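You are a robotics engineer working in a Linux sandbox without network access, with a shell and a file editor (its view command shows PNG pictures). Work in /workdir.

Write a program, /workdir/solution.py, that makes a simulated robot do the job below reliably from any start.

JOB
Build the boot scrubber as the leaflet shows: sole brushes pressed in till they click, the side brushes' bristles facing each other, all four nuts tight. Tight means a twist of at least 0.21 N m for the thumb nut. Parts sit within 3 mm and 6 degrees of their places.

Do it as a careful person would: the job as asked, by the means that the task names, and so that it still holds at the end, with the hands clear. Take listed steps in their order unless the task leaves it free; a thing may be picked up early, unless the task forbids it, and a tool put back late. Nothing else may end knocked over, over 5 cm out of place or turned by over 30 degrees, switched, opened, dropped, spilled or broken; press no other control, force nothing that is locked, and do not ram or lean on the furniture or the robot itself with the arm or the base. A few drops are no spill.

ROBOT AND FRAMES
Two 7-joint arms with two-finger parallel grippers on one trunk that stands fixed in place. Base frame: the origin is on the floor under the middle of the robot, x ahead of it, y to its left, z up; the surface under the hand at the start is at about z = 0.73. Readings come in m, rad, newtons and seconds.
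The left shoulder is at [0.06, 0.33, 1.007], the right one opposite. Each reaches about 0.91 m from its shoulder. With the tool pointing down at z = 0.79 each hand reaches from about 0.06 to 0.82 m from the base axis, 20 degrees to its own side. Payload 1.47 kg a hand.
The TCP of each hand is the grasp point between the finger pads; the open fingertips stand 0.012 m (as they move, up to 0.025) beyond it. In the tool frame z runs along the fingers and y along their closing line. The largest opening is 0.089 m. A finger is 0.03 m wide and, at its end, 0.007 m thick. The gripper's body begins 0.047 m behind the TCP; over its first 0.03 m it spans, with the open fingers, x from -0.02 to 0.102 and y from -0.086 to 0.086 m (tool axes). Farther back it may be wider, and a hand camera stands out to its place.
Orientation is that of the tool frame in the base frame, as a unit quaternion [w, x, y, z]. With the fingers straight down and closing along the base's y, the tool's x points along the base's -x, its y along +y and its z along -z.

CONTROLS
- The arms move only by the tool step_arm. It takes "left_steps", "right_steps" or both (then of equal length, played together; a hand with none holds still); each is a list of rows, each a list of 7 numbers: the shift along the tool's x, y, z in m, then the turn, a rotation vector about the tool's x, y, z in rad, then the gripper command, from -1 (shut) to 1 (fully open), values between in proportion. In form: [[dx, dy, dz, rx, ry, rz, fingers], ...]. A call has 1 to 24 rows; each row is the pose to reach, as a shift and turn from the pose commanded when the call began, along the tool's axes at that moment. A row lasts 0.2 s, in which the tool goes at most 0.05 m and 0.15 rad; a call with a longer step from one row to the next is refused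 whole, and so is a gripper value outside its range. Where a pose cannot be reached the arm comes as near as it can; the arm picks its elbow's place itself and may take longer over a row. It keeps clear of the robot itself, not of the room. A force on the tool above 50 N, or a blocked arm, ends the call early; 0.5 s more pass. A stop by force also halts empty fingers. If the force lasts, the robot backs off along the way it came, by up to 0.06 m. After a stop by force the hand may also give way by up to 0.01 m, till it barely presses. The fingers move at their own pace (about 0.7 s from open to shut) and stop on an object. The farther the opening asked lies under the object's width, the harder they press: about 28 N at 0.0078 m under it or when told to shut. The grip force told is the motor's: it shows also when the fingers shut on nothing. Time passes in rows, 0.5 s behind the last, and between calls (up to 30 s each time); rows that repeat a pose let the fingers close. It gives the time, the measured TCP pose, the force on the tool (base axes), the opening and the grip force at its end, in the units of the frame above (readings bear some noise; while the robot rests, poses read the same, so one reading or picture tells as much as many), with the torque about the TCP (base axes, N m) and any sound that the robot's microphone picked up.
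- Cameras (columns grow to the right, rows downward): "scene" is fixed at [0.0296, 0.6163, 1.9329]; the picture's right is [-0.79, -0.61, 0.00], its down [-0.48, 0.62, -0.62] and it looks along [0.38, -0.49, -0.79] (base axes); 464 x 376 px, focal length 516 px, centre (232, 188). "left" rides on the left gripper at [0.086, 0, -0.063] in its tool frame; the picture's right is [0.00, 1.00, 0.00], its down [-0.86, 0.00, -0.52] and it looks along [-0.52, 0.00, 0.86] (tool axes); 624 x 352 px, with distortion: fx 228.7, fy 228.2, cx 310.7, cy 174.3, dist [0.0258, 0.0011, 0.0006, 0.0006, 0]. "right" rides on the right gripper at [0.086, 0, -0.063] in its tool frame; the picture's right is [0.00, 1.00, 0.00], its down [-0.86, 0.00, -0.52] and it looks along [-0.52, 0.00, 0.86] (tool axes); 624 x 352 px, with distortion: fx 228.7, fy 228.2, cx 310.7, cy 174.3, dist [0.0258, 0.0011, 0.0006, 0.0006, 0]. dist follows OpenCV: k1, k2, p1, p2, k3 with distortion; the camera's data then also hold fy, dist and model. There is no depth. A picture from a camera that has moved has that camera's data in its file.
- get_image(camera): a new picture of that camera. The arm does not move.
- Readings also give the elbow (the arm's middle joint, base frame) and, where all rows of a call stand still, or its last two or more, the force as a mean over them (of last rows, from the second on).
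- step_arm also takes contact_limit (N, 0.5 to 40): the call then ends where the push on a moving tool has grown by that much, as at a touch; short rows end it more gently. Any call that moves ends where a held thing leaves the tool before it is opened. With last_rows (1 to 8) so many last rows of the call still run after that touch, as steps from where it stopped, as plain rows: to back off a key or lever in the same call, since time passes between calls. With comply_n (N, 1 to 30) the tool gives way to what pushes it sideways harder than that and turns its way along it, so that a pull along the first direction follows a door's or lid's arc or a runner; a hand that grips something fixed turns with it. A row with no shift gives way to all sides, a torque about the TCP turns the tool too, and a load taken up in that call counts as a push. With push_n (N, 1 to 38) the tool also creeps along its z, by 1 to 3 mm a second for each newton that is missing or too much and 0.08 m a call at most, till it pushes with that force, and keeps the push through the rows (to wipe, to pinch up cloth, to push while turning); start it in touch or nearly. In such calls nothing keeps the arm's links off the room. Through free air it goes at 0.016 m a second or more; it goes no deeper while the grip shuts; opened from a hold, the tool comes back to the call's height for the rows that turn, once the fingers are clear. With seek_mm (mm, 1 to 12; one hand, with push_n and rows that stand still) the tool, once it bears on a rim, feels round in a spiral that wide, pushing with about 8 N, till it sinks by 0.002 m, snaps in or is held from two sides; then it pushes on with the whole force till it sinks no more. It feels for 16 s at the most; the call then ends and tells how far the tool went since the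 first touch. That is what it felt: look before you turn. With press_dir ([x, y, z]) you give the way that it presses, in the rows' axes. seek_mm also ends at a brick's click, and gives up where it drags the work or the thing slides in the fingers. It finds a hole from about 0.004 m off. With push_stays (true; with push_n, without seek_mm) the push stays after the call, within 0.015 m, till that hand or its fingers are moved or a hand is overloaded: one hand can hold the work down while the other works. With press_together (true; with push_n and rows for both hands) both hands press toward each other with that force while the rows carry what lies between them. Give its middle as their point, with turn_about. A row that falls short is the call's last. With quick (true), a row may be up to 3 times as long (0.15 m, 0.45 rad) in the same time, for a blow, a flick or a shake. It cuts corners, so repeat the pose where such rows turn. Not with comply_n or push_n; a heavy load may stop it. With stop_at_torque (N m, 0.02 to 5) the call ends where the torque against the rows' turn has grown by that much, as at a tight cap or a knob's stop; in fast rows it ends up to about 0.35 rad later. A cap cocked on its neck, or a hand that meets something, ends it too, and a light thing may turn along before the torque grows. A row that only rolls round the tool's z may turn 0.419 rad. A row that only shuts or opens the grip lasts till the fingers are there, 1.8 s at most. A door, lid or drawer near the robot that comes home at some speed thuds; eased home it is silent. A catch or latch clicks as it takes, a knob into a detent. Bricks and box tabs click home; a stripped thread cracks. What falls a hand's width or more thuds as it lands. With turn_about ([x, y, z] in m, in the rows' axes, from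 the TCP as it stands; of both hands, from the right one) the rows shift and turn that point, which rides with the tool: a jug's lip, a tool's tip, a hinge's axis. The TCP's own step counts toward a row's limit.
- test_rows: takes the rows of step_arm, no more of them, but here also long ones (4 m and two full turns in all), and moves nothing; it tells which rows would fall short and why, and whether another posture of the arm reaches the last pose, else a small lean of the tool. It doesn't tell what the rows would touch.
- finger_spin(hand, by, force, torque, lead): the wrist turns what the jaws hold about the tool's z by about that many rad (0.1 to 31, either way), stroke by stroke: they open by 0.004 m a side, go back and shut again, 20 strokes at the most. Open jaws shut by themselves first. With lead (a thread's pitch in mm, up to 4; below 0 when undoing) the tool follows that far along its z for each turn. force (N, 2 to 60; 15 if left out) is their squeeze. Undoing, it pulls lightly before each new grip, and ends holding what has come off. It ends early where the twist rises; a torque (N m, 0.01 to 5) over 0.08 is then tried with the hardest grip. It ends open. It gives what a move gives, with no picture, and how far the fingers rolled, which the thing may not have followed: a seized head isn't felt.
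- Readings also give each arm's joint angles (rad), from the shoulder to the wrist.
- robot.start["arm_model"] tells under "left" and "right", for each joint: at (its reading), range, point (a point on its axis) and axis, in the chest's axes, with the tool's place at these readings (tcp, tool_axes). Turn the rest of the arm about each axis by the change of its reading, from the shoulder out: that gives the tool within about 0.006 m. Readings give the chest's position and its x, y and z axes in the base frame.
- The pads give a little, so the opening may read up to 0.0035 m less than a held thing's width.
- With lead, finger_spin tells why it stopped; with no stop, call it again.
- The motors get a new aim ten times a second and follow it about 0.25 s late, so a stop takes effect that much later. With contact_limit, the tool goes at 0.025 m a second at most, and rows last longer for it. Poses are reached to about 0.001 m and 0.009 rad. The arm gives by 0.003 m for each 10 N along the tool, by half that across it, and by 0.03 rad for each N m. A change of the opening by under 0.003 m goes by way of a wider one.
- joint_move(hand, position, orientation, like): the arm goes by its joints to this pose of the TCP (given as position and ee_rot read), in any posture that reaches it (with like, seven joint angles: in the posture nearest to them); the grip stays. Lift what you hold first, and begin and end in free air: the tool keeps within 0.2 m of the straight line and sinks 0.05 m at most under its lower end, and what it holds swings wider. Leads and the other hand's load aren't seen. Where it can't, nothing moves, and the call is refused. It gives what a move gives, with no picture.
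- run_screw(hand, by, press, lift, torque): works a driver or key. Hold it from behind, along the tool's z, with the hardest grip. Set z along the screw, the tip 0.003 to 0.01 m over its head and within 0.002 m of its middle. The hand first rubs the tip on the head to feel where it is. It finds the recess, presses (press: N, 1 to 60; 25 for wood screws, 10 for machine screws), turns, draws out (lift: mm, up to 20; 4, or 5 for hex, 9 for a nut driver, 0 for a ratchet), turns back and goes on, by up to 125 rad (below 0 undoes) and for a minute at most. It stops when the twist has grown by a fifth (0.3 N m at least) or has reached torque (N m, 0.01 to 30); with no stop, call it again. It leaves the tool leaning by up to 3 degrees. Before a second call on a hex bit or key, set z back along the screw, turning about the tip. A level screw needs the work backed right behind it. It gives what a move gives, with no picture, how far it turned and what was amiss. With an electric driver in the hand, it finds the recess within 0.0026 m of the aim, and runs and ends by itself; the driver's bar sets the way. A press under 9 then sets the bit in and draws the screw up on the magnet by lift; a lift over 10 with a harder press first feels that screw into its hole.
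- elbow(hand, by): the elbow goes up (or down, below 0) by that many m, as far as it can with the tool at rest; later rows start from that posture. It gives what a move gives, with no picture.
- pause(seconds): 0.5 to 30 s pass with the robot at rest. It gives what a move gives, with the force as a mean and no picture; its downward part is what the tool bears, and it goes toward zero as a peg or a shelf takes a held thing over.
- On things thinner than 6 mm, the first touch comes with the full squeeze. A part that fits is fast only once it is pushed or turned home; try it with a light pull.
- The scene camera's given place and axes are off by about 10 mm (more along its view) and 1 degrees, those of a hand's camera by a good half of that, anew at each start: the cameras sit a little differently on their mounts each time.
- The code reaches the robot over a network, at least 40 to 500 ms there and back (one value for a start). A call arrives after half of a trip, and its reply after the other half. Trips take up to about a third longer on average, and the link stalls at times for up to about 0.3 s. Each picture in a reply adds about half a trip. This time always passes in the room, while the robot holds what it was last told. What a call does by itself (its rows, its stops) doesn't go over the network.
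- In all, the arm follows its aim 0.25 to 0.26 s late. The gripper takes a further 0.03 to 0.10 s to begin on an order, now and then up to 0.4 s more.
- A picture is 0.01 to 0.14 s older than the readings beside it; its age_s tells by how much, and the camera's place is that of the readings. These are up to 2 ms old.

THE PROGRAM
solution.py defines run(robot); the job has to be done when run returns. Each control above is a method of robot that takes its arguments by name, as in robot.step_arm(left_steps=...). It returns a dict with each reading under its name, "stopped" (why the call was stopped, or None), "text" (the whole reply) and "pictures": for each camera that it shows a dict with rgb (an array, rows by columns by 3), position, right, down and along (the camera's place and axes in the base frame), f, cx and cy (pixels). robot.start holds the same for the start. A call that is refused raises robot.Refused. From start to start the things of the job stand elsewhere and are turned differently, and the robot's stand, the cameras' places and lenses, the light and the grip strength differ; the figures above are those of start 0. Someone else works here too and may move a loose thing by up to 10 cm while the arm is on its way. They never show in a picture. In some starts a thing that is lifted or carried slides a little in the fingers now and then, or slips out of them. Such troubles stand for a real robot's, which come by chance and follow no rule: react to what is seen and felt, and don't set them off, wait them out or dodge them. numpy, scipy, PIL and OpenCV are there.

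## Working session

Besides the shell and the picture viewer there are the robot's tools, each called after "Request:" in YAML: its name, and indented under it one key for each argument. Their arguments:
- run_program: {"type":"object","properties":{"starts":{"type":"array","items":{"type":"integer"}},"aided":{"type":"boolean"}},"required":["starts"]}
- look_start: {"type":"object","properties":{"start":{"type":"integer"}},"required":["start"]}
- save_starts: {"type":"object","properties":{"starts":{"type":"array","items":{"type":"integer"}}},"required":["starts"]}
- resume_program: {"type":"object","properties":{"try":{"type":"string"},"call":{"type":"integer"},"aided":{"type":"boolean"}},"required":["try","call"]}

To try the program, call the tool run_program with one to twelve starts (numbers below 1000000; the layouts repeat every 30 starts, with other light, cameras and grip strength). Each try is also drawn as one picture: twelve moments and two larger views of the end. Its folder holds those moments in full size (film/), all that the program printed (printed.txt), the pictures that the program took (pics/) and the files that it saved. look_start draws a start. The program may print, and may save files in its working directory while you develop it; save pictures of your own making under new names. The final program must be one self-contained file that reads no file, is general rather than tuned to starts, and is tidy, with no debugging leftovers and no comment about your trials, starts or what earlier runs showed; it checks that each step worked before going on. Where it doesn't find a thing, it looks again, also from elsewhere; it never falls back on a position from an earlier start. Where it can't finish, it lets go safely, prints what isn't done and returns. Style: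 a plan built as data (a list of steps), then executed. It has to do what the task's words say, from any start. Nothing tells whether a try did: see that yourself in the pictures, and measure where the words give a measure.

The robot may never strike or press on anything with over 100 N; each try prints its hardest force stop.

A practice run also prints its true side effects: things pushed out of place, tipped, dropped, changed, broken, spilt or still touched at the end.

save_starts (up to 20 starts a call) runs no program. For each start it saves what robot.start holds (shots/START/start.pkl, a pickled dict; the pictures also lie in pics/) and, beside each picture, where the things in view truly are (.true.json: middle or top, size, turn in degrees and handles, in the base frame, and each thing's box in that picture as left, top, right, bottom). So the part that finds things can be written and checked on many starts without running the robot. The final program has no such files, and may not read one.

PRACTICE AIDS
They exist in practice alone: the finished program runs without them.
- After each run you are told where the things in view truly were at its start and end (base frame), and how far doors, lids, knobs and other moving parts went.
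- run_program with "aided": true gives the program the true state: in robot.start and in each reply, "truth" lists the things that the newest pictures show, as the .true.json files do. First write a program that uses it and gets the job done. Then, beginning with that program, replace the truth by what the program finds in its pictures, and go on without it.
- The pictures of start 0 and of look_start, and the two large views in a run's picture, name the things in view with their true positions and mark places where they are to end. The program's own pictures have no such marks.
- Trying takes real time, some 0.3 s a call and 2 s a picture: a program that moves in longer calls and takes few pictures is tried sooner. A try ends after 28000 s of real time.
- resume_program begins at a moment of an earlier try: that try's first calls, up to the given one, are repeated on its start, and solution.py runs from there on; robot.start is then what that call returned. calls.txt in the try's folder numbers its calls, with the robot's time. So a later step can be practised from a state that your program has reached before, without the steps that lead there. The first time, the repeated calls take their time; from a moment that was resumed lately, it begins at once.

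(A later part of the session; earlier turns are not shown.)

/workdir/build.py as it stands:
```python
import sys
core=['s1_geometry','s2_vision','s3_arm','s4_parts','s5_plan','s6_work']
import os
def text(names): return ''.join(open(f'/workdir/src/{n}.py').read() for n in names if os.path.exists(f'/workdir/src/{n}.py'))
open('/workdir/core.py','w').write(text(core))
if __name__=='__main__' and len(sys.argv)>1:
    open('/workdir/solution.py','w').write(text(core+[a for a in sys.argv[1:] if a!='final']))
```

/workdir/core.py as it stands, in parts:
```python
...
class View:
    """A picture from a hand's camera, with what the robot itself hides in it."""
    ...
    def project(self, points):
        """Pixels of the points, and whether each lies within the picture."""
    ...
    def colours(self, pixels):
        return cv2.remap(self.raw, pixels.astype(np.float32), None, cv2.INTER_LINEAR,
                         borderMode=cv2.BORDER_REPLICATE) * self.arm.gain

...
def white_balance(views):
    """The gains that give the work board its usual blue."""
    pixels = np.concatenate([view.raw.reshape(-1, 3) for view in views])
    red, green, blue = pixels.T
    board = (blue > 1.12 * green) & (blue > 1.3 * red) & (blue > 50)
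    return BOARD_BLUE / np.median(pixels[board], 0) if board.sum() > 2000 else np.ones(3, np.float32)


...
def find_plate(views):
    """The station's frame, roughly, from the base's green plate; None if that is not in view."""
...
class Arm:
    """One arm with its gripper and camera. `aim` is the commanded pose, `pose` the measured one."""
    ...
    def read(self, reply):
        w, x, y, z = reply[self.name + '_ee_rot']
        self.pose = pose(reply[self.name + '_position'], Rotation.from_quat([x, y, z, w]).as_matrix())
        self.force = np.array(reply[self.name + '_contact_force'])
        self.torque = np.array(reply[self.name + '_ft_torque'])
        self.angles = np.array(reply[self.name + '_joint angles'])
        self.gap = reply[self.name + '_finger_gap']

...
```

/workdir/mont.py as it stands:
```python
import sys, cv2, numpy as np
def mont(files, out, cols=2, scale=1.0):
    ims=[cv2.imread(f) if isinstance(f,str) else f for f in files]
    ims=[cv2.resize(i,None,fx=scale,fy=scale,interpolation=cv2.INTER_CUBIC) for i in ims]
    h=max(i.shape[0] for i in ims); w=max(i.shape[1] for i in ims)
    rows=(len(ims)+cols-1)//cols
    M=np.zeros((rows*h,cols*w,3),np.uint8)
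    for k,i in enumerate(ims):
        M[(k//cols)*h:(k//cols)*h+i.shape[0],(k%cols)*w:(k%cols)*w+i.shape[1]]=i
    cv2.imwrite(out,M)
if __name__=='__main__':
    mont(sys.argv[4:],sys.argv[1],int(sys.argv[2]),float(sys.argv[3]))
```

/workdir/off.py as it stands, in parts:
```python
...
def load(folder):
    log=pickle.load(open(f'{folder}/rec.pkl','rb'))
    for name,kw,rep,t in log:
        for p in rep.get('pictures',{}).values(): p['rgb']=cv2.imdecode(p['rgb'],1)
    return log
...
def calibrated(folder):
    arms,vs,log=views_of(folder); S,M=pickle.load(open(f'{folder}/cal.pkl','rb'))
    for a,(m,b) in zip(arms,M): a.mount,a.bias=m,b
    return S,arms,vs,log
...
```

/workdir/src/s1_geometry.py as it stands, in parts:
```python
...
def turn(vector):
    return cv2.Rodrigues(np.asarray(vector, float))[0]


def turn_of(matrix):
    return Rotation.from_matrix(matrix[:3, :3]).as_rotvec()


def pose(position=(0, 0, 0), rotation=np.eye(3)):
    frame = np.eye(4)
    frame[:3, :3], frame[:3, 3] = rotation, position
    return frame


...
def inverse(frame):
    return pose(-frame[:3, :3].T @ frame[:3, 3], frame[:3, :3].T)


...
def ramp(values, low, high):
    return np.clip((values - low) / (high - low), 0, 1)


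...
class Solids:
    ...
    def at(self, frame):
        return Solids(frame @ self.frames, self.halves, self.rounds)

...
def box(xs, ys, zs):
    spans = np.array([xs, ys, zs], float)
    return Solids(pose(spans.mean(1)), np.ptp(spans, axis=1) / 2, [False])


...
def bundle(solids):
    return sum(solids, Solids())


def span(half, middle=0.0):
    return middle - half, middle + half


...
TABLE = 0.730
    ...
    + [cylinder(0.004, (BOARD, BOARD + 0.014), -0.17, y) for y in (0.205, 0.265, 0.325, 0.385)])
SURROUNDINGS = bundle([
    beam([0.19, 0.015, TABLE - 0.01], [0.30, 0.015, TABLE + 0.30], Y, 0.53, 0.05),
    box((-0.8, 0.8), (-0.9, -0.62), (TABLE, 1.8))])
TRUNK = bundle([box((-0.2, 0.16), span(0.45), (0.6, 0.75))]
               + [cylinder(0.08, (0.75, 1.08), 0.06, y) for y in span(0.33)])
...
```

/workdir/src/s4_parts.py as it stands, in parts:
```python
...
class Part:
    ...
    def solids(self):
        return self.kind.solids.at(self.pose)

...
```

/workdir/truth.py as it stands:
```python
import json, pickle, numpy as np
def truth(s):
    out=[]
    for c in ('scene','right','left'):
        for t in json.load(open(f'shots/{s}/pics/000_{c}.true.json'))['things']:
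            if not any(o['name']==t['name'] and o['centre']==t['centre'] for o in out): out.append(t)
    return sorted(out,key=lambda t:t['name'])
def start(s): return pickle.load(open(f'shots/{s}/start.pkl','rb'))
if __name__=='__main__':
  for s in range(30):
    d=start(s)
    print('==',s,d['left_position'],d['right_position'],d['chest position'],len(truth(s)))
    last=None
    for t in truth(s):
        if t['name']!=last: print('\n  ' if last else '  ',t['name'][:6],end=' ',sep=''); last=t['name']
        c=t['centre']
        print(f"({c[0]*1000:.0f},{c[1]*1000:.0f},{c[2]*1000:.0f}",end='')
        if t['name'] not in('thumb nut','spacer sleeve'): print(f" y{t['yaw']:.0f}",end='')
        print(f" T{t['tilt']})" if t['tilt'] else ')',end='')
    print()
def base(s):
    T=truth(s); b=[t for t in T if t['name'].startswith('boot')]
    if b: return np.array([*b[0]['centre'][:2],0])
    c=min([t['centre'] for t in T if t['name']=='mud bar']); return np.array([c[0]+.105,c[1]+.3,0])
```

```bash
cd /workdir; ls runs/006_start0 runs/007_start4 runs/007_start4/pics | head -50; cut -c1-260 runs/006_start0/printed.txt | head -60; tail -40 runs/007_start4/printed.txt | cut -c1-260; tail -12 runs/007_start4/calls.txt | cut -c1-250
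```

```text
runs/006_start0:
calls.txt
film
film.png
g0.pkl
g1.pkl
g2.pkl
g3.pkl
g4.pkl
pics
printed.txt
s0.pkl
s1.pkl
s2.pkl
s3.pkl
s4.pkl
s5.pkl
solution.py

runs/007_start4:
bar-0.035_0.pkl
bar-0.035_1.pkl
bar-0.035_2.pkl
bar-0.035_3.pkl
bar-0.035_4.pkl
bar-0.105_0.pkl
bar-0.105_1.pkl
bar-0.105_2.pkl
bar-0.105_3.pkl
bar-0.105_4.pkl
calls.txt
film
film.png
pics
printed.txt
sole-0.085_0.pkl
sole-0.085_1.pkl
sole-0.085_2.pkl
sole-0.085_3.pkl
sole0.085_0.pkl
sole0.085_1.pkl
sole0.085_2.pkl
sole0.085_3.pkl
solution.py

runs/007_start4/pics:
000_left.json
000_left.png
000_right.json
000_right.png
   like [ 0.3891 -0.1805  0.      2.1395  0.      1.1825 -2.7526]
jm r t=1.6 p=[ 0.4501 -0.1699  1.0001] F=[ 0.3  0.6 -0.5] M=[0.01, -0.02, 0.01] gap=0.0888 gf=0.1 q=[ 0.384 -0.18   0.005  2.14  -0.002  1.182 -2.752]
      err [0.1 0.1 0.1] [-2. -2.  2.]
   like [ 0.3588 -0.1669  0.      2.2681  1.0748  0.9862  1.3186]
jm l t=6.8 p=[0.4504 0.0303 1.0299] F=[-1.   0.7 -0.5] M=[-0.04, -0.03, -0.01] gap=0.0885 gf=0.1 q=[ 0.386 -0.168 -0.024  2.267  1.065  0.981  1.325]
      err [ 0.4  0.3 -0.1] [ 3.7 -1.9 -0.7]
pause r t=8.2 p=[ 0.4501 -0.1698  1.0001] F=[-1.  -0.2  0.7] M=[0.0, 0.01, 0.01] gap=0.0888 gf=0.1 q=[ 0.386 -0.18   0.003  2.138  0.     1.183 -2.752]
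pause r t=9.8 p=[ 0.4501 -0.1698  1.0001] F=[ 0.8  0.1 -0.7] M=[-0.01, -0.02, -0.01] gap=0.0888 gf=0.0 q=[ 0.386 -0.18   0.003  2.138  0.     1.183 -2.752]
grip r t=11.0 p=[ 0.4501 -0.1698  1.0001] F=[-1.2 -0.1 -0.4] M=[-0.02, -0.01, 0.05] gap=0.0364 gf=0.0 q=[ 0.386 -0.18   0.003  2.138  0.     1.183 -2.752]
   like [ 0.3215 -0.2158  0.      2.1743 -0.0001  1.1831 -1.2493]
jm r t=13.8 p=[ 0.4503 -0.2003  0.9997] F=[-0.1  0.1 -0.7] M=[0.02, 0.01, 0.01] gap=0.0364 gf=0.0 q=[ 0.302 -0.215  0.017  2.173  0.005  1.183 -1.251]
      err [ 0.3 -0.3 -0.3] [ 0.   0.  -2.8]
grip r t=15.2 p=[ 0.4503 -0.2001  1.    ] F=[ 0.1 -0.2  0.2] M=[-0.02, -0.01, -0.01] gap=0.0888 gf=0.0 q=[ 0.302 -0.215  0.017  2.173  0.005  1.183 -1.253]
grip r t=16.8 p=[ 0.4503 -0.2001  1.    ] F=[-0.2  0.1 -0.1] M=[0.01, 0.01, 0.02] gap=0.0 gf=23.0 q=[ 0.302 -0.215  0.017  2.173  0.005  1.183 -1.253]
   like [-0.0004 -0.2877  0.      2.2415  0.      1.1877 -1.5713]
jm r t=18.9 p=[ 0.4507 -0.3291  0.9998] F=[ 0.5  0.  -0.4] M=[-0.01, -0.03, 0.02] gap=0.0 gf=22.9 q=[ 0.019 -0.284 -0.016  2.239 -0.003  1.189 -1.566]
      err [ 0.7  0.9 -0.2] [ 0.  0. -0.]
grip r t=21.4 p=[ 0.4499 -0.3297  1.0001] F=[0.7 0.2 0.3] M=[0.0, 0.04, -0.02] gap=0.0888 gf=0.0 q=[ 0.019 -0.288 -0.016  2.241 -0.005  1.189 -1.566]
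   like [ 0.1301 -0.0665  0.      2.3207  0.      0.8873 -1.4405]
jm l t=25.3 p=[0.4801 0.2759 0.8994] F=[ 0.1 -0.5 -0.6] M=[-0.01, -0.01, -0.02] gap=0.0885 gf=0.1 q=[ 0.3   -0.063 -0.169  2.316 -0.016  0.892 -1.429]
      err [ 0.1  0.9 -0.6] [1.4 4.2 0. ]
pause l t=26.4 p=[0.4802 0.2756 0.8997] F=[1.  1.3 0.2] M=[-0.01, -0.01, 0.0] gap=0.0885 gf=0.2 q=[ 0.3   -0.063 -0.169  2.316 -0.016  0.892 -1.428]
pause l t=27.5 p=[0.4802 0.2756 0.8996] F=[-0.1 -0.3 -0.2] M=[-0.02, -0.01, 0.0] gap=0.0885 gf=0.0 q=[ 0.3   -0.063 -0.169  2.316 -0.016  0.892 -1.428]
step l t=28.4 p=[0.4808 0.2745 0.8996] F=[ 0.  -0.1 -0.9] M=[-0.01, 0.03, 0.0] gap=0.0885 gf=0.0 q=[ 0.302 -0.061 -0.168  2.314 -0.016  0.892 -1.428]
   moved [ 1.1    -0.6    -0.0041]
step l t=29.2 p=[0.48   0.2737 0.8995] F=[ 0.3 -0.5 -0.1] M=[0.01, 0.01, 0.02] gap=0.0885 gf=0.1 q=[ 0.302 -0.063 -0.166  2.316 -0.016  0.892 -1.424]
   moved [0.8001 0.7996 0.1023]
step l t=30.1 p=[0.4801 0.2738 0.8995] F=[ 0.2 -0.8  0.2] M=[0.01, -0.03, -0.01] gap=0.0885 gf=0.0 q=[ 0.302 -0.063 -0.166  2.316 -0.016  0.892 -1.426]
   moved [-0.1    -0.1    -0.0003]
step l t=30.9 p=[0.48   0.2738 0.8995] F=[-0.4  0.4  0.1] M=[0.0, -0.03, -0.01] gap=0.0885 gf=0.2 q=[ 0.302 -0.063 -0.166  2.316 -0.016  0.892 -1.426]
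   moved [0.     0.1    0.0004]
step l t=31.7 p=[0.48   0.2738 0.8995] F=[-0.4  1.1  1.2] M=[0.01, 0.0, -0.03] gap=0.0885 gf=0.0 q=[ 0.302 -0.063 -0.166  2.316 -0.016  0.892 -1.426]
   moved [0. 0. 0.]
step l t=32.5 p=[0.4804 0.2748 0.8999] F=[-0.1  0.4 -0.6] M=[0.01, 0.03, -0.02] gap=0.0885 gf=0.0 q=[ 0.3   -0.063 -0.168  2.314 -0.016  0.894 -1.428]
   moved [-1.0006 -0.3983 -0.4003]
step l t=33.4 p=[0.4806 0.2748 0.9001] F=[-0.3  0.3 -0.6] M=[0.0, 0.02, -0.05] gap=0.0885 gf=0.0 q=[ 0.3   -0.063 -0.168  2.314 -0.016  0.894 -1.428]
   moved [-0.0003 -0.1991 -0.2008]
grip l t=34.6 p=[0.4806 0.2747 0.9001] F=[0.2 0.2 0. ] M=[0.02, -0.01, 0.0] gap=0.0548 gf=0.1 q=[ 0.3   -0.063 -0.168  2.314 -0.016  0.894 -1.428]
go l t=36.0 p=[0.4812 0.2767 0.7994] F=[0.5 0.1 0.5] M=[0.03, 0.04, 0.01] gap=0.0548 gf=0.1 q=[ 0.288  0.147 -0.159  2.414  0.038  0.581 -1.473]
      err [ 1.2  1.7 -0.6] [ 1.4 -4.2  0. ]
go l t=37.1 p=[0.4786 0.2739 0.7703] F=[-1.2  0.2 -0.5] M=[-0.01, 0.0, 0.0] gap=0.0548 gf=0.1 q=[ 0.279  0.222 -0.14   2.428  0.073  0.494 -1.492]
      err [-1.4 -1.1  0.2] [-4.2 -1.4  1.4]
grip l t=38.9 p=[0.4789 0.2738 0.7707] F=[-0.2 -0.3  0.1] M=[-0.01, -0.03, -0.03] gap=0.036 gf=28.3 q=[ 0.279  0.222 -0.14   2.428  0.073  0.494 -1.492]
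go l t=40.7 p=[0.481  0.2752 0.8981] F=[-0.6 -0.6 -0.7] M=[0.01, -0.01, 0.0] gap=0.036 gf=27.4 q=[ 0.279 -0.061 -0.147  2.32  -0.014  0.883 -1.429]
      err [ 1.   0.2 -1.9] [ 2.8 -0.   0. ]
go l t=43.5 p=[ 0.564  -0.0076  0.9005] F=[ 0.4  0.5 -0.3] M=[0.01, 0.03, 0.0] gap=0.036 gf=27.8 q=[ 0.576  0.518  0.019  1.527 -0.014  1.096 -0.972]
      err [-1.  -2.6  0.5] [ 4.2 -1.4  0. ]
go l t=45.0 p=[ 0.5638 -0.0045  0.8004] F=[ 0.2  0.2 -1.5] M=[-0.03, 0.0, 0.0] gap=0.036 gf=27.3 q=[ 0.559  0.646  0.031  1.63  -0.016  0.871 -0.976]
      err [-1.2  0.5  0.4] [-4.2  7.1  1.4]
go l t=46.0 p=[ 0.5657 -0.0035  0.7892] F=[-0.4  0.6 -1.4] M=[-0.01, 0.01, -0.01] gap=0.036 gf=27.8 q=[ 0.56   0.663  0.028  1.634 -0.023  0.841 -0.972]
      err [ 0.7  1.5 -1.8] [-1.4 -1.4  2.8]
down l t=47.3 p=[ 0.5662 -0.0048  0.7892] F=[ 0.5  0.1 -1.3] M=[-0.01, 0.02, 0.0] gap=0.036 gf=27.1 q=[ 0.56   0.667  0.03   1.63  -0.023  0.841 -0.972]
down l t=48.3 p=[ 0.5662 -0.0044  0.788 ] F=[ 1.1  0.2 -0.1] M=[0.0, 0.0, 0.02] gap=0.036 gf=27.7 q=[ 0.56   0.668  0.03   1.63  -0.023  0.84  -0.972]
down l t=49.3 p=[ 0.5662 -0.0048  0.7876] F=[0.1 0.5 2. ] M=[-0.05, 0.01, -0.03] gap=0.036 gf=28.1 q=[ 0.559  0.668  0.03   1.63  -0.023  0.838 -0.974]
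down l t=50.4 p=[ 0.566  -0.0053  0.7872] F=[-1.5  0.1  3.5] M=[-0.07, 0.01, -0.07] gap=0.036 gf=28.4 q=[ 0.56   0.67   0.03   1.632 -0.023  0.836 -0.974]
down l t=51.6 p=[ 0.566  -0.0054  0.7871] F=[-3.8  1.2  6.4] M=[-0.05, -0.01, -0.04] gap=0.036 gf=27.8 q=[ 0.56   0.67   0.03   1.63  -0.023  0.836 -0.972]
down l t=52.6 p=[ 0.5659 -0.0055  0.787 ] F=[-5.2  2.4  9.3] M=[0.0, -0.03, -0.04] gap=0.036 gf=28.2 q=[ 0.56   0.67   0.03   1.632 -0.024  0.834 -0.972]
down l t=53.7 p=[ 0.5655 -0.0059  0.7868] F=[-5.5  2.4 10.1] M=[0.03, -0.03, -0.01] gap=0.036 gf=27.4 q=[ 0.56   0.668  0.03   1.635 -0.024  0.831 -0.97 ]
down l t=54.7 p=[ 0.5653 -0.0061  0.7864] F=[-6.4  2.  11.4] M=[0.0, -0.06, 0.0] gap=0.036 gf=27.6 q=[ 0.562  0.668  0.03   1.637 -0.026  0.826 -0.969]
down l t=55.7 p=[ 0.5652 -0.0065  0.7799] F=[-0.3 -0.8  3.2] M=[-0.01, 0.12, 0.02] gap=0.036 gf=27.7 q=[ 0.559  0.684  0.033  1.628 -0.023  0.827 -0.972]
141 grip r t=78.7 p=[ 0.3596 -0.3549  0.7925] F=[ 0.3 -0.5 -0.1] M=[0.01, -0.03, 0.03] gap=0.006 gf=20.9
145 go r t=80.4 p=[ 0.359 -0.355  0.909] F=[-0.3  0.  -3.1] M=[-0.01, 0.03, 0.02] gap=0.006 gf=20.6
      err [-1.  0. -1.] [ 1.4 -1.4 -1.4]
152 jm r t=83.4 p=[ 0.3452 -0.0551  0.9102] F=[-0.9  0.  -2.1] M=[0.0, 0.0, 0.02] gap=0.006 gf=20.7
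      err [ 0.2 -0.1  0.2] [ 1.4 -1.4 -1.4]
156 go r t=85.9 p=[ 0.3452 -0.0538  0.8301] F=[-0.2  0.4 -2.5] M=[0.02, 0.0, 0.0] gap=0.006 gf=20.7
      err [0.2 1.2 1.3] [ 1.4 -1.4 -1.4]
161 touch r t=87.7 p=[ 0.3448 -0.0545  0.8247] F=[ 0.3 -0.7 -4. ] M=[0.02, 0.02, 0.01] gap=0.006 gf=20.8
    >> stopped in row 3 (right hand): the force on the tool changed by as much as was asked; the commanded pose now lies on the row's line, as far along as the tool got
      err [-0.2  0.5  9.9] [ 0.  -2.8 -1.4]
   over seat [-0.2    0.5   21.937]
170 seek r t=90.9 p=[ 0.3452 -0.0555  0.8064] F=[-0.7 -0.3 -0.6] M=[0.19, 0.07, 0.07] gap=0.006 gf=20.6
    >> the right tool went since the first touch: [-0.0003, -0.0004, -0.0174] | stopped in row 3 (right hand): it sank and bears again, or is held from two sides; the commanded pose is now the measured one
   over seat [ 0.2   -0.5    3.637]
175 grip r t=92.4 p=[ 0.3456 -0.0553  0.8065] F=[-0.2 -0.4  0.7] M=[-0.01, -0.04, -0.01] gap=0.0245 gf=0.1
177 go r t=93.9 p=[ 0.345  -0.0552  0.9193] F=[0.  0.  0.5] M=[-0.02, 0.0, 0.0] gap=0.0245 gf=0.0
      err [-0.6  0.1 -0.7] 
182 jm r t=96.3 p=[ 0.43   -0.3553  0.9102] F=[-0.1 -1.   0. ] M=[0.0, 0.01, 0.0] gap=0.0245 gf=0.0
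      err [-0.  -0.3  0.2] [ 1.4  1.4 -0. ]
183 grip r t=97.2 p=[ 0.4303 -0.3549  0.9102] F=[ 1.  -0.8 -0.2] M=[-0.01, -0.01, 0.02] gap=0.0245 gf=0.1
185 go r t=98.6 p=[ 0.43   -0.3552  0.8235] F=[ 0.2 -0.6  0.2] M=[0.0, 0.06, -0.01] gap=0.0245 gf=0.0
      err [-0.  -0.2  0.7] [-0.   2.8  2.8]
187 go r t=100.3 p=[ 0.4296 -0.3549  0.7928] F=[ 0.3 -0.1  0.1] M=[0.0, 0.0, 0.0] gap=0.0245 gf=0.1
      err [-0.4  0.1  0. ] [-0.   2.8 -0. ]
192 grip r t=102.2 p=[ 0.4299 -0.3549  0.793 ] F=[ 0.3 -0.5  0.2] M=[-0.05, -0.04, -0.08] gap=0.006 gf=20.9
197 go r t=103.9 p=[ 0.4301 -0.3546  0.9098] F=[ 0.3 -0.1 -2.2] M=[0.06, -0.01, 0.01] gap=0.006 gf=20.9
      err [ 0.1  0.4 -0.2] [-0.   2.8 -0. ]
204 jm r t=106.9 p=[ 0.5855 -0.0572  0.91  ] F=[-0.7 -0.8 -3.1] M=[0.03, 0.0, -0.01] gap=0.006 gf=20.5
      err [ 0.5 -2.2  0. ] [ 1.4  1.4 -0. ]
209 go r t=109.4 p=[ 0.5855 -0.0553  0.8291] F=[-0.5  0.3 -2.4] M=[0.05, 0.02, 0.0] gap=0.006 gf=20.8
      err [ 0.5 -0.3  0.3] [ 0.  0. -0.]
215 touch r t=111.5 p=[ 0.5854 -0.0556  0.8154] F=[-0.8  0.5 -3.1] M=[0.02, 0.02, 0.01] gap=0.006 gf=20.8
      err [ 0.4 -0.6  0.6] [-0.   2.8 -0. ]
   over seat [ 0.4   -0.6   12.637]
218 home r t=112.8 p=[ 0.5855 -0.055   0.8029] F=[ 0.2 -0.1  2.8] M=[-0.23, -0.01, -0.04] gap=0.006 gf=20.7
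      err [0.5 0.  3.1] [ 1.4 -1.4 -0. ]
   over seat [0.5   0.    0.137]
224 grip r t=114.7 p=[ 0.585  -0.055   0.8029] F=[0.4 0.1 0. ] M=[-0.01, 0.01, 0.01] gap=0.0249 gf=0.0
227 go r t=116.4 p=[ 0.5846 -0.0552  0.9204] F=[-1.1 -0.2 -0.1] M=[-0.01, 0.04, -0.03] gap=0.0249 gf=0.0
      err [-0.4 -0.2  0.4] 
61 102.2 s step_arm
62 103.9 s step_arm
63 104.1 s get_image
64 106.9 s joint_move
65 109.4 s step_arm
66 109.6 s get_image
67 111.5 s step_arm
68 112.8 s step_arm
69 113.0 s get_image
70 114.7 s step_arm
71 116.4 s step_arm
72 116.7 s get_image
```

```bash
cd /workdir; grep -n -i -B3 -A6 "spin\|nut" runs/006_start0/printed.txt | cut -c1-330 | tail -60; python - <<'E'
from off import *
log=load('runs/008_start0')
for name,kw,rep,t in log[:8]:
    if name!='note': print(name,tuple(rep['pictures']),round(t,1),rep.get('clock'),[k for k in rep if k not in('pictures',)][:30] if name=='get_image' else '')
E
grep -n "step_arm\|pictures" lib1.py | head
```

```text
start ('scene', 'right', 'left') 0.1 0.0 
joint_move () 2.1 2.0 
joint_move () 3.8 4.4 
joint_move () 6.0 6.7 
get_image ('left',) 7.6 None ['stopped', 'text', 'taken', 'truth']
joint_move () 9.8 9.6 
45:        r=s.take(s.robot.step_arm(**{s.name+'_steps':[[float(x) for x in w] for w in rows]},**kw)); s.rep(tag)
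68:        r=s.robot.get_image(camera=s.name); pic=r['pictures'][s.name]
```

```bash
cd /workdir; grep -n -i -B3 -A6 "spin\|nut" runs/007_start*/printed.txt | cut -d- -f2- | cut -c1-330 | grep -v "err \[" | tail -50; python - <<'E'
import pickle,glob
for f in sorted(glob.glob('runs/007_start4/*.pkl'))[:1]:
    d=pickle.load(open(f,'rb')); print(type(d), d.keys() if hasattr(d,'keys') else [type(x) for x in d])
E
ls runs/007_start*/pics | head -40; cat lib1.py | sed -n 30,75p
```

```text
103-    >> fingers rolled: 15.533 | strokes: 6
104-   over top [ 0.     -0.4    -8.2826] [ 0.648  0.22   0.042  2.058 -0.031  0.862  2.655]
0.0131  0.8714] F=[0.1 0.3 0.1] M=[-0.01, -0.03, 0.03] gap=0.0421 gf=0.0
106-    >> fingers rolled: 0.367 | strokes: 2 | stopped: the twist at the wrist rose to the torque asked for
107-   over top [-0.5    -0.1    -8.2826] [ 0.387  0.229  0.312  2.059 -0.101  0.862  0.11 ]
108-488 grip r t=254.7 p=[ 0.4495 -0.0131  0.8714] F=[0.7 0.6 0.3] M=[0.03, 0.01, 0.01] gap=0.0445 gf=0.1
109-489 go r t=255.8 p=[ 0.4494 -0.0103  0.9202] F=[ 0.4 -0.2  0.5] M=[0.02, -0.01, -0.01] gap=0.0445 gf=0.1
111-494 jm r t=258.3 p=[ 0.305  -0.1886  0.9098] F=[-0.1 -0.6 -0.3] M=[0.03, -0.03, 0.01] gap=0.0445 gf=0.0
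-
126-    >> stopped in row 6 (right hand): the force on the tool changed by as much as was asked; the commanded pose now lies on the row's line, as far along as the tool got
128-   over top [ 0.2     0.3    -2.2826]
0.0133  0.8775] F=[0.7 0.  1.6] M=[-0.04, 0.02, -0.04] gap=0.0428 gf=0.0
130-    >> fingers rolled: 6.301 | strokes: 3
131-   over top [ 0.3    -0.3    -2.1826] [ 0.827  0.579 -0.363  1.541  0.234  1.065  1.997]
0.0132  0.8743] F=[-0.8 -0.1 -0.3] M=[-0.03, -0.02, 0.01] gap=0.0418 gf=0.0
133-    >> fingers rolled: 16.581 | strokes: 6
134-   over top [-0.4    -0.2    -5.3826] [ 0.836  0.572 -0.365  1.566  0.227  1.035  2.878]
0.0127  0.8724] F=[ 0.  -0.2 -0.2] M=[0.0, -0.03, -0.01] gap=0.0418 gf=0.0
136-    >> fingers rolled: 15.882 | strokes: 6
137-   over top [-0.      0.3    -7.2826] [ 0.843  0.576 -0.367  1.569  0.216  1.025  3.068]
0.0127  0.8725] F=[-0.9 -0.3 -0.1] M=[-0.01, -0.04, 0.0] gap=0.0418 gf=0.0
139-    >> fingers rolled: 3.979 | strokes: 4 | stopped: the twist at the wrist rose to the torque asked for
140-   over top [-0.      0.3    -7.1826] [ 0.405  0.552  0.183  1.574 -0.124  1.011  0.143]
141-782 grip r t=446.6 p=[ 0.58   -0.0127  0.8725] F=[-0.3 -0.3  0.9] M=[-0.01, 0.01, 0.02] gap=0.0446 gf=0.0
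142-783 go r t=447.7 p=[ 0.5819 -0.0143  0.9191] F=[ 0.2  1.  -0.7] M=[0.0, 0.02, 0.01] gap=0.0446 gf=0.0
-
97-213 seek r t=105.1 p=[0.4501 0.0887 0.8719] F=[ 0.7 -0.7  0.9] M=[0.04, -0.01, -0.04] gap=0.0282 gf=24.6
98-    >> the right tool went since the first touch: [-0.0022, -0.0012, -0.0067] | stopped in row 3 (right hand): it sank and bears again, or is held from two sides; the commanded pose is now the measured one
99-   over top [-1.9     0.2    -7.7826]
0.8] M=[0.01, 0.0, 0.0] gap=0.0421 gf=0.0
101-    >> fingers rolled: 6.301 | strokes: 3
102-   over top [-1.4     0.3    -8.9826] [ 1.056  0.456 -0.272  1.735  0.136  0.977  2.321]
0.1  0.2 -0.3] M=[-0.01, 0.0, 0.01] gap=0.0421 gf=0.2
104-    >> fingers rolled: 16.581 | strokes: 6
105-   over top [ -2.3     -0.3    -11.9826] [ 1.367  0.534 -0.648  1.728  0.361  1.012  3.06 ]
0.6  0.1] M=[-0.01, -0.01, 0.02] gap=0.0421 gf=0.1
107-    >> fingers rolled: 14.975 | strokes: 7 | stopped: the twist at the wrist rose to the torque asked for
108-   over top [ -1.      -0.4    -16.3826] [ 1.007  0.466 -0.218  1.731  0.11   0.972  1.58 ]
109-568 grip r t=255.8 p=[0.451  0.0881 0.8634] F=[ 0.3 -0.1 -0.1] M=[-0.01, 0.01, -0.02] gap=0.0449 gf=0.0
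110-569 go r t=256.9 p=[0.4519 0.0881 0.9176] F=[-0.5 -0.2 -0.1] M=[0.03, 0.02, -0.02] gap=0.0449 gf=0.1
112-575 jm r t=261.1 p=[ 0.4661 -0.1917  0.9105] F=[-0.3  0.2  0.2] M=[-0.01, -0.04, 0.0] gap=0.0449 gf=0.2
-
131-633 seek r t=292.0 p=[0.5842 0.0882 0.8753] F=[-0.9  2.8  6.3] M=[0.06, 0.02, -0.04] gap=0.0002 gf=20.4
132-    >> the right tool went since the first touch: [0.0012, -0.0006, -0.0001]
133-   over top [ 2.2    -0.3    -4.3826]
1.1  0.3  0. ] M=[0.01, -0.01, -0.01] gap=0.0002 gf=19.9
135-    >> fingers rolled: 0.0 | strokes: 0 | stopped: the jaws are shut, and hold nothing
136-   over top [ 2.     -0.5    -3.2826] [ 0.677  0.798 -0.007  1.14   0.005  1.201 -0.897]
137-639 grip r t=295.7 p=[0.584  0.088  0.8766] F=[0.  0.1 1.4] M=[0.0, -0.01, -0.05] gap=0.0452 gf=0.1
138-640 go r t=296.8 p=[0.5848 0.0869 0.9203] F=[ 0.  -0.2 -0.4] M=[0.01, 0.0, -0.04] gap=0.0452 gf=0.1
<class 'dict'> dict_keys(['pic', 'p', 'R', 'gap', 'truth'])
runs/007_start19/pics:
000_left.json
000_left.png
000_right.json
000_right.png
000_scene.json
000_scene.png
007_left.json
007_left.png
010_left.json
010_left.png
014_left.json
014_left.png
018_left.json
018_left.png
026_left.json
026_left.png
030_left.json
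030_left.png
033_left.json
033_left.png
037_left.json
037_left.png
047_right.json
047_right.png
051_right.json
051_right.png
054_right.json
054_right.png
058_right.json
058_right.png
067_right.json
067_right.png
071_right.json
071_right.png
075_right.json
075_right.png
077_right.json
077_right.png
080_right.json
            if np.linalg.norm(e)<1e-4: return q
            J=np.r_[np.cross(A,pp-P).T,0.3*A.T][:,free]
            d=J.T@np.linalg.solve(J@J.T+1e-4*np.eye(6),e); d*=min(1,0.4/np.abs(d).max()); q[free]+=d
        return None
class Arm:
    def __init__(s,robot,name):
        s.robot=robot; s.name=name; s.g=1.0; s.k=Kin(robot.start,name); s.take(robot.start); s.cp=s.p.copy(); s.cR=s.R.copy(); s.sg=1 if name=='left' else -1
    def take(s,r):
        s.r=r; s.p=np.array(r[s.name+'_position']); s.R=q2R(r[s.name+'_ee_rot']); s.F=np.array(r[s.name+'_contact_force'])
        s.gap=r[s.name+'_finger_gap']; s.q=np.array(r[s.name+'_joint angles']); return r
    def rep(s,tag,full=False):
        r=s.r; print(f"{time.time()-T0:.0f} {tag} {s.name[0]} t={r['clock']} p={s.p} F={s.F} M={r[s.name+'_ft_torque']} gap={s.gap} gf={r[s.name+'_grip_force']}")
        ex=[l for l in r['text'].split('\n') if not l.startswith(('clock','left_','right_','chest')) and 'joints allow' not in l]
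        if ex: print('    >>',' | '.join(ex))
    def step(s,rows,tag='step',**kw):
        r=s.take(s.robot.step_arm(**{s.name+'_steps':[[float(x) for x in w] for w in rows]},**kw)); s.rep(tag)
        l=np.array(rows[-1],float); s.cp=s.cp+s.cR@l[:3]; s.cR=s.cR@rot(l[3:6])
        if r['stopped'] or 'push_n' in kw: s.cp=s.p.copy(); s.cR=s.R.copy()
        return r
    def go(s,p,R=None,step=0.03,turn=0.14,hold=0,tag='go',**kw):
        d=s.cR.T@(np.array(p)-s.cp); w=np.zeros(3) if R is None else log(s.cR.T@R)
        n=max(1,int(np.ceil(max(np.linalg.norm(d)/step,np.linalg.norm(w)/turn))))
        rows=[[*(d*(i+1)/n),*(w*(i+1)/n),s.g] for i in range(n)]
        r=s.step(rows+[rows[-1]]*hold,tag,**kw)
        print('      err',np.round((s.p-p)*1e3,1),'' if R is None else np.round(log(s.R@R.T)*1e3,1)); return r
    def grip(s,w,n=1):
        s.g=float(np.clip(w/0.04445-1,-1,1)); return s.step([[0,0,0,0,0,0,s.g]]*n,'grip')
    def posture(s,p,R):
        d=np.array(p)-s.k.pt[0]; az=np.arctan2(d[1],d[0])
        q=s.k.ik(np.array(p),R,[-s.sg*az,0.2,0,1.9,0,1.0,0])
        if q is not None: q[6]=(q[6]+np.pi)%(2*np.pi)-np.pi
        return q
    def jm(s,p,R):
        q=s.posture(p,R)
        s.take(s.robot.joint_move(hand=s.name,position=[float(x) for x in p],orientation=R2q(R),like=[float(x) for x in q])); s.rep('jm'); s.cp=np.array(p,float); s.cR=R
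        print('      err',np.round((s.p-p)*1e3,1),np.round(log(s.R@R.T)*1e3,1))
    def pause(s,t): s.take(s.robot.pause(seconds=t)); s.rep('pause')
    def snap(s,tag):
        r=s.robot.get_image(camera=s.name); pic=r['pictures'][s.name]
        pickle.dump({'pic':dict(pic),'p':s.p,'R':s.R,'gap':s.gap,'truth':r.get('truth')},open(f'{tag}.pkl','wb'))
        return r
def things(r,name): return [t for t in r['truth'] if t['name']==name]

def tip(gap): return 0.012-0.042+np.sqrt(0.055**2-(gap/2-0.0081)**2)
```

```bash
cd /workdir; for f in runs/007_start*/printed.txt; do if grep -q "jaws are shut" $f; then echo $f; grep -v "err \[" $f | sed -n '/^575 /,$p' | cut -c1-250; fi; done; grep -n "seek\|spin" runs/007_start4/solution.py | tail
```

```text
runs/007_start24/printed.txt
575 jm r t=261.1 p=[ 0.4661 -0.1917  0.9105] F=[-0.3  0.2  0.2] M=[-0.01, -0.04, 0.0] gap=0.0449 gf=0.2
576 grip r t=262.0 p=[ 0.4662 -0.1915  0.9104] F=[ 0.   0.6 -0.1] M=[-0.01, 0.03, 0.04] gap=0.0449 gf=0.1
578 go r t=263.5 p=[ 0.466  -0.1922  0.7998] F=[ 0.2 -0.1  0.5] M=[0.0, -0.02, -0.02] gap=0.0449 gf=0.1
581 go r t=265.1 p=[ 0.469  -0.1887  0.7805] F=[-4.   0.2 18.3] M=[1.74, -0.02, 0.39] gap=0.0449 gf=0.0
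587 grip r t=266.7 p=[ 0.4713 -0.1892  0.7832] F=[-1.8 -1.1 23.6] M=[-0.09, 0.0, -0.06] gap=0.016 gf=25.5
589 go r t=267.9 p=[ 0.4684 -0.1923  0.8152] F=[0.6 0.5 3.6] M=[-0.03, 0.1, 0.0] gap=0.0002 gf=20.8
    >> stopped in row 3 (right hand): the held thing left the tool; the commanded pose is now the measured one
593 jm r t=270.5 p=[0.5819 0.089  0.9192] F=[ 1.  -0.3 -0.3] M=[0.03, 0.01, 0.0] gap=0.0002 gf=20.3
595 go r t=272.0 p=[0.5806 0.0874 0.8831] F=[0.2 0.3 0.6] M=[-0.01, -0.02, -0.01] gap=0.0002 gf=20.5
599 touch r t=274.5 p=[0.5829 0.0888 0.8752] F=[-0.1 -0.3  1.7] M=[-0.02, 0.04, -0.03] gap=0.0002 gf=20.3
    >> stopped in row 6 (right hand): the force on the tool changed by as much as was asked; the commanded pose now lies on the row's line, as far along as the tool got
   over top [ 0.9     0.3    -4.4826]
633 seek r t=292.0 p=[0.5842 0.0882 0.8753] F=[-0.9  2.8  6.3] M=[0.06, 0.02, -0.04] gap=0.0002 gf=20.4
    >> the right tool went since the first touch: [0.0012, -0.0006, -0.0001]
   over top [ 2.2    -0.3    -4.3826]
637 spin r t=294.2 p=[0.584  0.088  0.8764] F=[-1.1  0.3  0. ] M=[0.01, -0.01, -0.01] gap=0.0002 gf=19.9
    >> fingers rolled: 0.0 | strokes: 0 | stopped: the jaws are shut, and hold nothing
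   over top [ 2.     -0.5    -3.2826] [ 0.677  0.798 -0.007  1.14   0.005  1.201 -0.897]
639 grip r t=295.7 p=[0.584  0.088  0.8766] F=[0.  0.1 1.4] M=[0.0, -0.01, -0.05] gap=0.0452 gf=0.1
640 go r t=296.8 p=[0.5848 0.0869 0.9203] F=[ 0.  -0.2 -0.4] M=[0.01, 0.0, -0.04] gap=0.0452 gf=0.1
77:def insert(a,p,R,rim,push,tag,seek=4,lim=4):
84:        a.step([[0,0,0,0,0,0,-1]]*3,'seek',push_n=push,seek_mm=seek,press_dir=dirn); print('   over seat',(a.p-p)*1e3)
128:                R.step([[0,0,0,0,0,0,-1]]*3,'seek',push_n=6,seek_mm=3); print('   over top',(R.p-p)*1e3)
130:                r=R.take(robot.finger_spin(hand='right',by=(6.3 if j==0 else 25),torque=0.3,lead=1.25)); R.rep('spin'); print('   over top',(R.p-p)*1e3,R.q); R.snap(f'nut{k}_s{j}')
```

```bash
cd /workdir; python - <<'E'
import re
p='src/s1_geometry.py'; s=open(p).read()
old=s[s.index('SURROUNDINGS = bundle(['):s.index('TRUNK = bundle')]
s=s.replace(old,'''WALL = box((-0.8, 0.8), (-0.9, -0.62), (TABLE, 1.8))
LEAFLET_WIDTH, LEAFLET_LEAN = 0.424, 0.48
LEAFLET = box((-0.008, 0.16), span(LEAFLET_WIDTH / 2 + 0.008), (0, 0.31))
''')
open(p,'w').write(s)
p='src/s4_parts.py'; s=open(p).read()
s+='''

def leaflet_frame(x, y, yaw):
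    return pose([x, y, TABLE], turn(yaw * Z) @ turn(LEAFLET_LEAN * Y))


def find_leaflet(views, station):
    """The leaflet that stands behind the base, from the white margins of its foot and sides."""
    def margins(out):
        half = LEAFLET_WIDTH / 2
        return ([[0, y, -out] for y in np.linspace(-half, half, 14)[1:-1]]
                + [[0, y, z] for y in span(half + out) for z in np.linspace(0.02, 0.2, 8)])

    frames = np.array([station @ leaflet_frame(*place) for place in itertools.product(
        np.arange(0.17, 0.25, 0.008), np.arange(-0.08, 0.081, 0.008), np.arange(-0.24, 0.25, 0.03))])
    points = np.array(margins(-0.006) + margins(0.006)) @ frames[:, :3, :3].swapaxes(1, 2) + frames[:, None, :3, 3]
    score = 0
    for view in views:
        pixels, seen = view.project(points)
        inside, outside = np.split(ramp(view.colours(pixels).min(-1), 90, 150), 2, axis=1)
        score = score + ((inside - outside) * np.logical_and(*np.split(seen, 2, axis=1))).sum(1)
    return LEAFLET.at(frames[score.argmax()])
'''
open(p,'w').write(s)
E
cat > t_leaf3.py <<'E'
from off import *
from truth import start,base
for s in range(12):
    S,arms,vs,log=calibrated(f'runs/008_start{s}'); t=time.time()
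    L=find_leaflet([v for v in vs if v.tag=='survey'],S); F=inverse(S)@L.frames[0]@inverse(LEAFLET.frames[0])
    print(s,F[:2,3],np.arctan2(-F[0,1],F[1,1]).round(3),'%.1f'%(time.time()-t))
for s in range(30):
    class R: start=start(s)
    arms=[Arm(R,n) for n in ('left','right')]; vs=[View(a,R.start['pictures'][a.name],arms[0].solids()+arms[1].solids()) for a in arms]
    for v in vs: v.arm.gain=white_balance([v])
    S=find_plate(vs); print(s,None if S is None else (((S[:2,3]-base(s)[:2])*1e3).round(0).tolist(),turn_of(S)[2].round(2).item()),end='; ')
E
python t_leaf3.py
```

```text
0 [0.194 0.04 ] -0.06 0.7
1 [0.202 0.024] -0.12 0.7
2 [ 0.21 -0.  ] -0.06 0.7
3 [0.202 0.04 ] -0.12 0.7
4 [ 0.186 -0.04 ] -0.06 0.7
5 [0.218 0.04 ] -0.03 0.7
6 [0.218 0.04 ] -0.12 0.7
7 [0.202 0.016] 0.15 0.7
8 [0.21  0.016] 0.15 0.7
9 [0.218 0.016] 0.18 0.7
10 [ 0.218 -0.   ] 0.18 0.7
11 [0.202 0.024] -0.09 0.7
0 ([3.0, 7.0], 0.0); 1 ([-3.0, -3.0], 0.0); 2 ([-1.0, -3.0], -0.04); 3 ([-1.0, -3.0], 0.0); 4 ([3.0, -3.0], -0.04); 5 ([-5.0, 3.0], 0.0); 6 ([-1.0, 3.0], 0.0); 7 ([-9.0, 5.0], 0.0); 8 ([-5.0, 1.0], 0.0); 9 ([-1.0, 1.0], 0.0); 10 ([-13.0, 5.0], 0.0); 11 ([-9.0, 5.0], 0.0); 12 ([3.0, -3.0], 0.0); 13 ([-1.0, -1.0], -0.04); 14 ([-1.0, 5.0], 0.0); 15 ([-11.0, 5.0], 0.0); 16 ([-1.0, 1.0], 0.0); 17 ([1.0, -1.0], 0.0); 18 ([1.0, 7.0], 0.0); 19 ([-3.0, 7.0], 0.0); 20 ([-1.0, -3.0], 0.0); 21 ([3.0, -1.0], 0.0); 22 ([1.0, 3.0], 0.0); 23 ([-3.0, -1.0], 0.0); 24 ([5.0, 3.0], 0.0); 25 ([-7.0, 7.0], 0.0); 26 ([-3.0, 1.0], 0.0); 27 ([3.0, 1.0], 0.0); 28 ([-11.0, 1.0], 0.0); 29 ([1.0, -1.0], 0.0); 
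```

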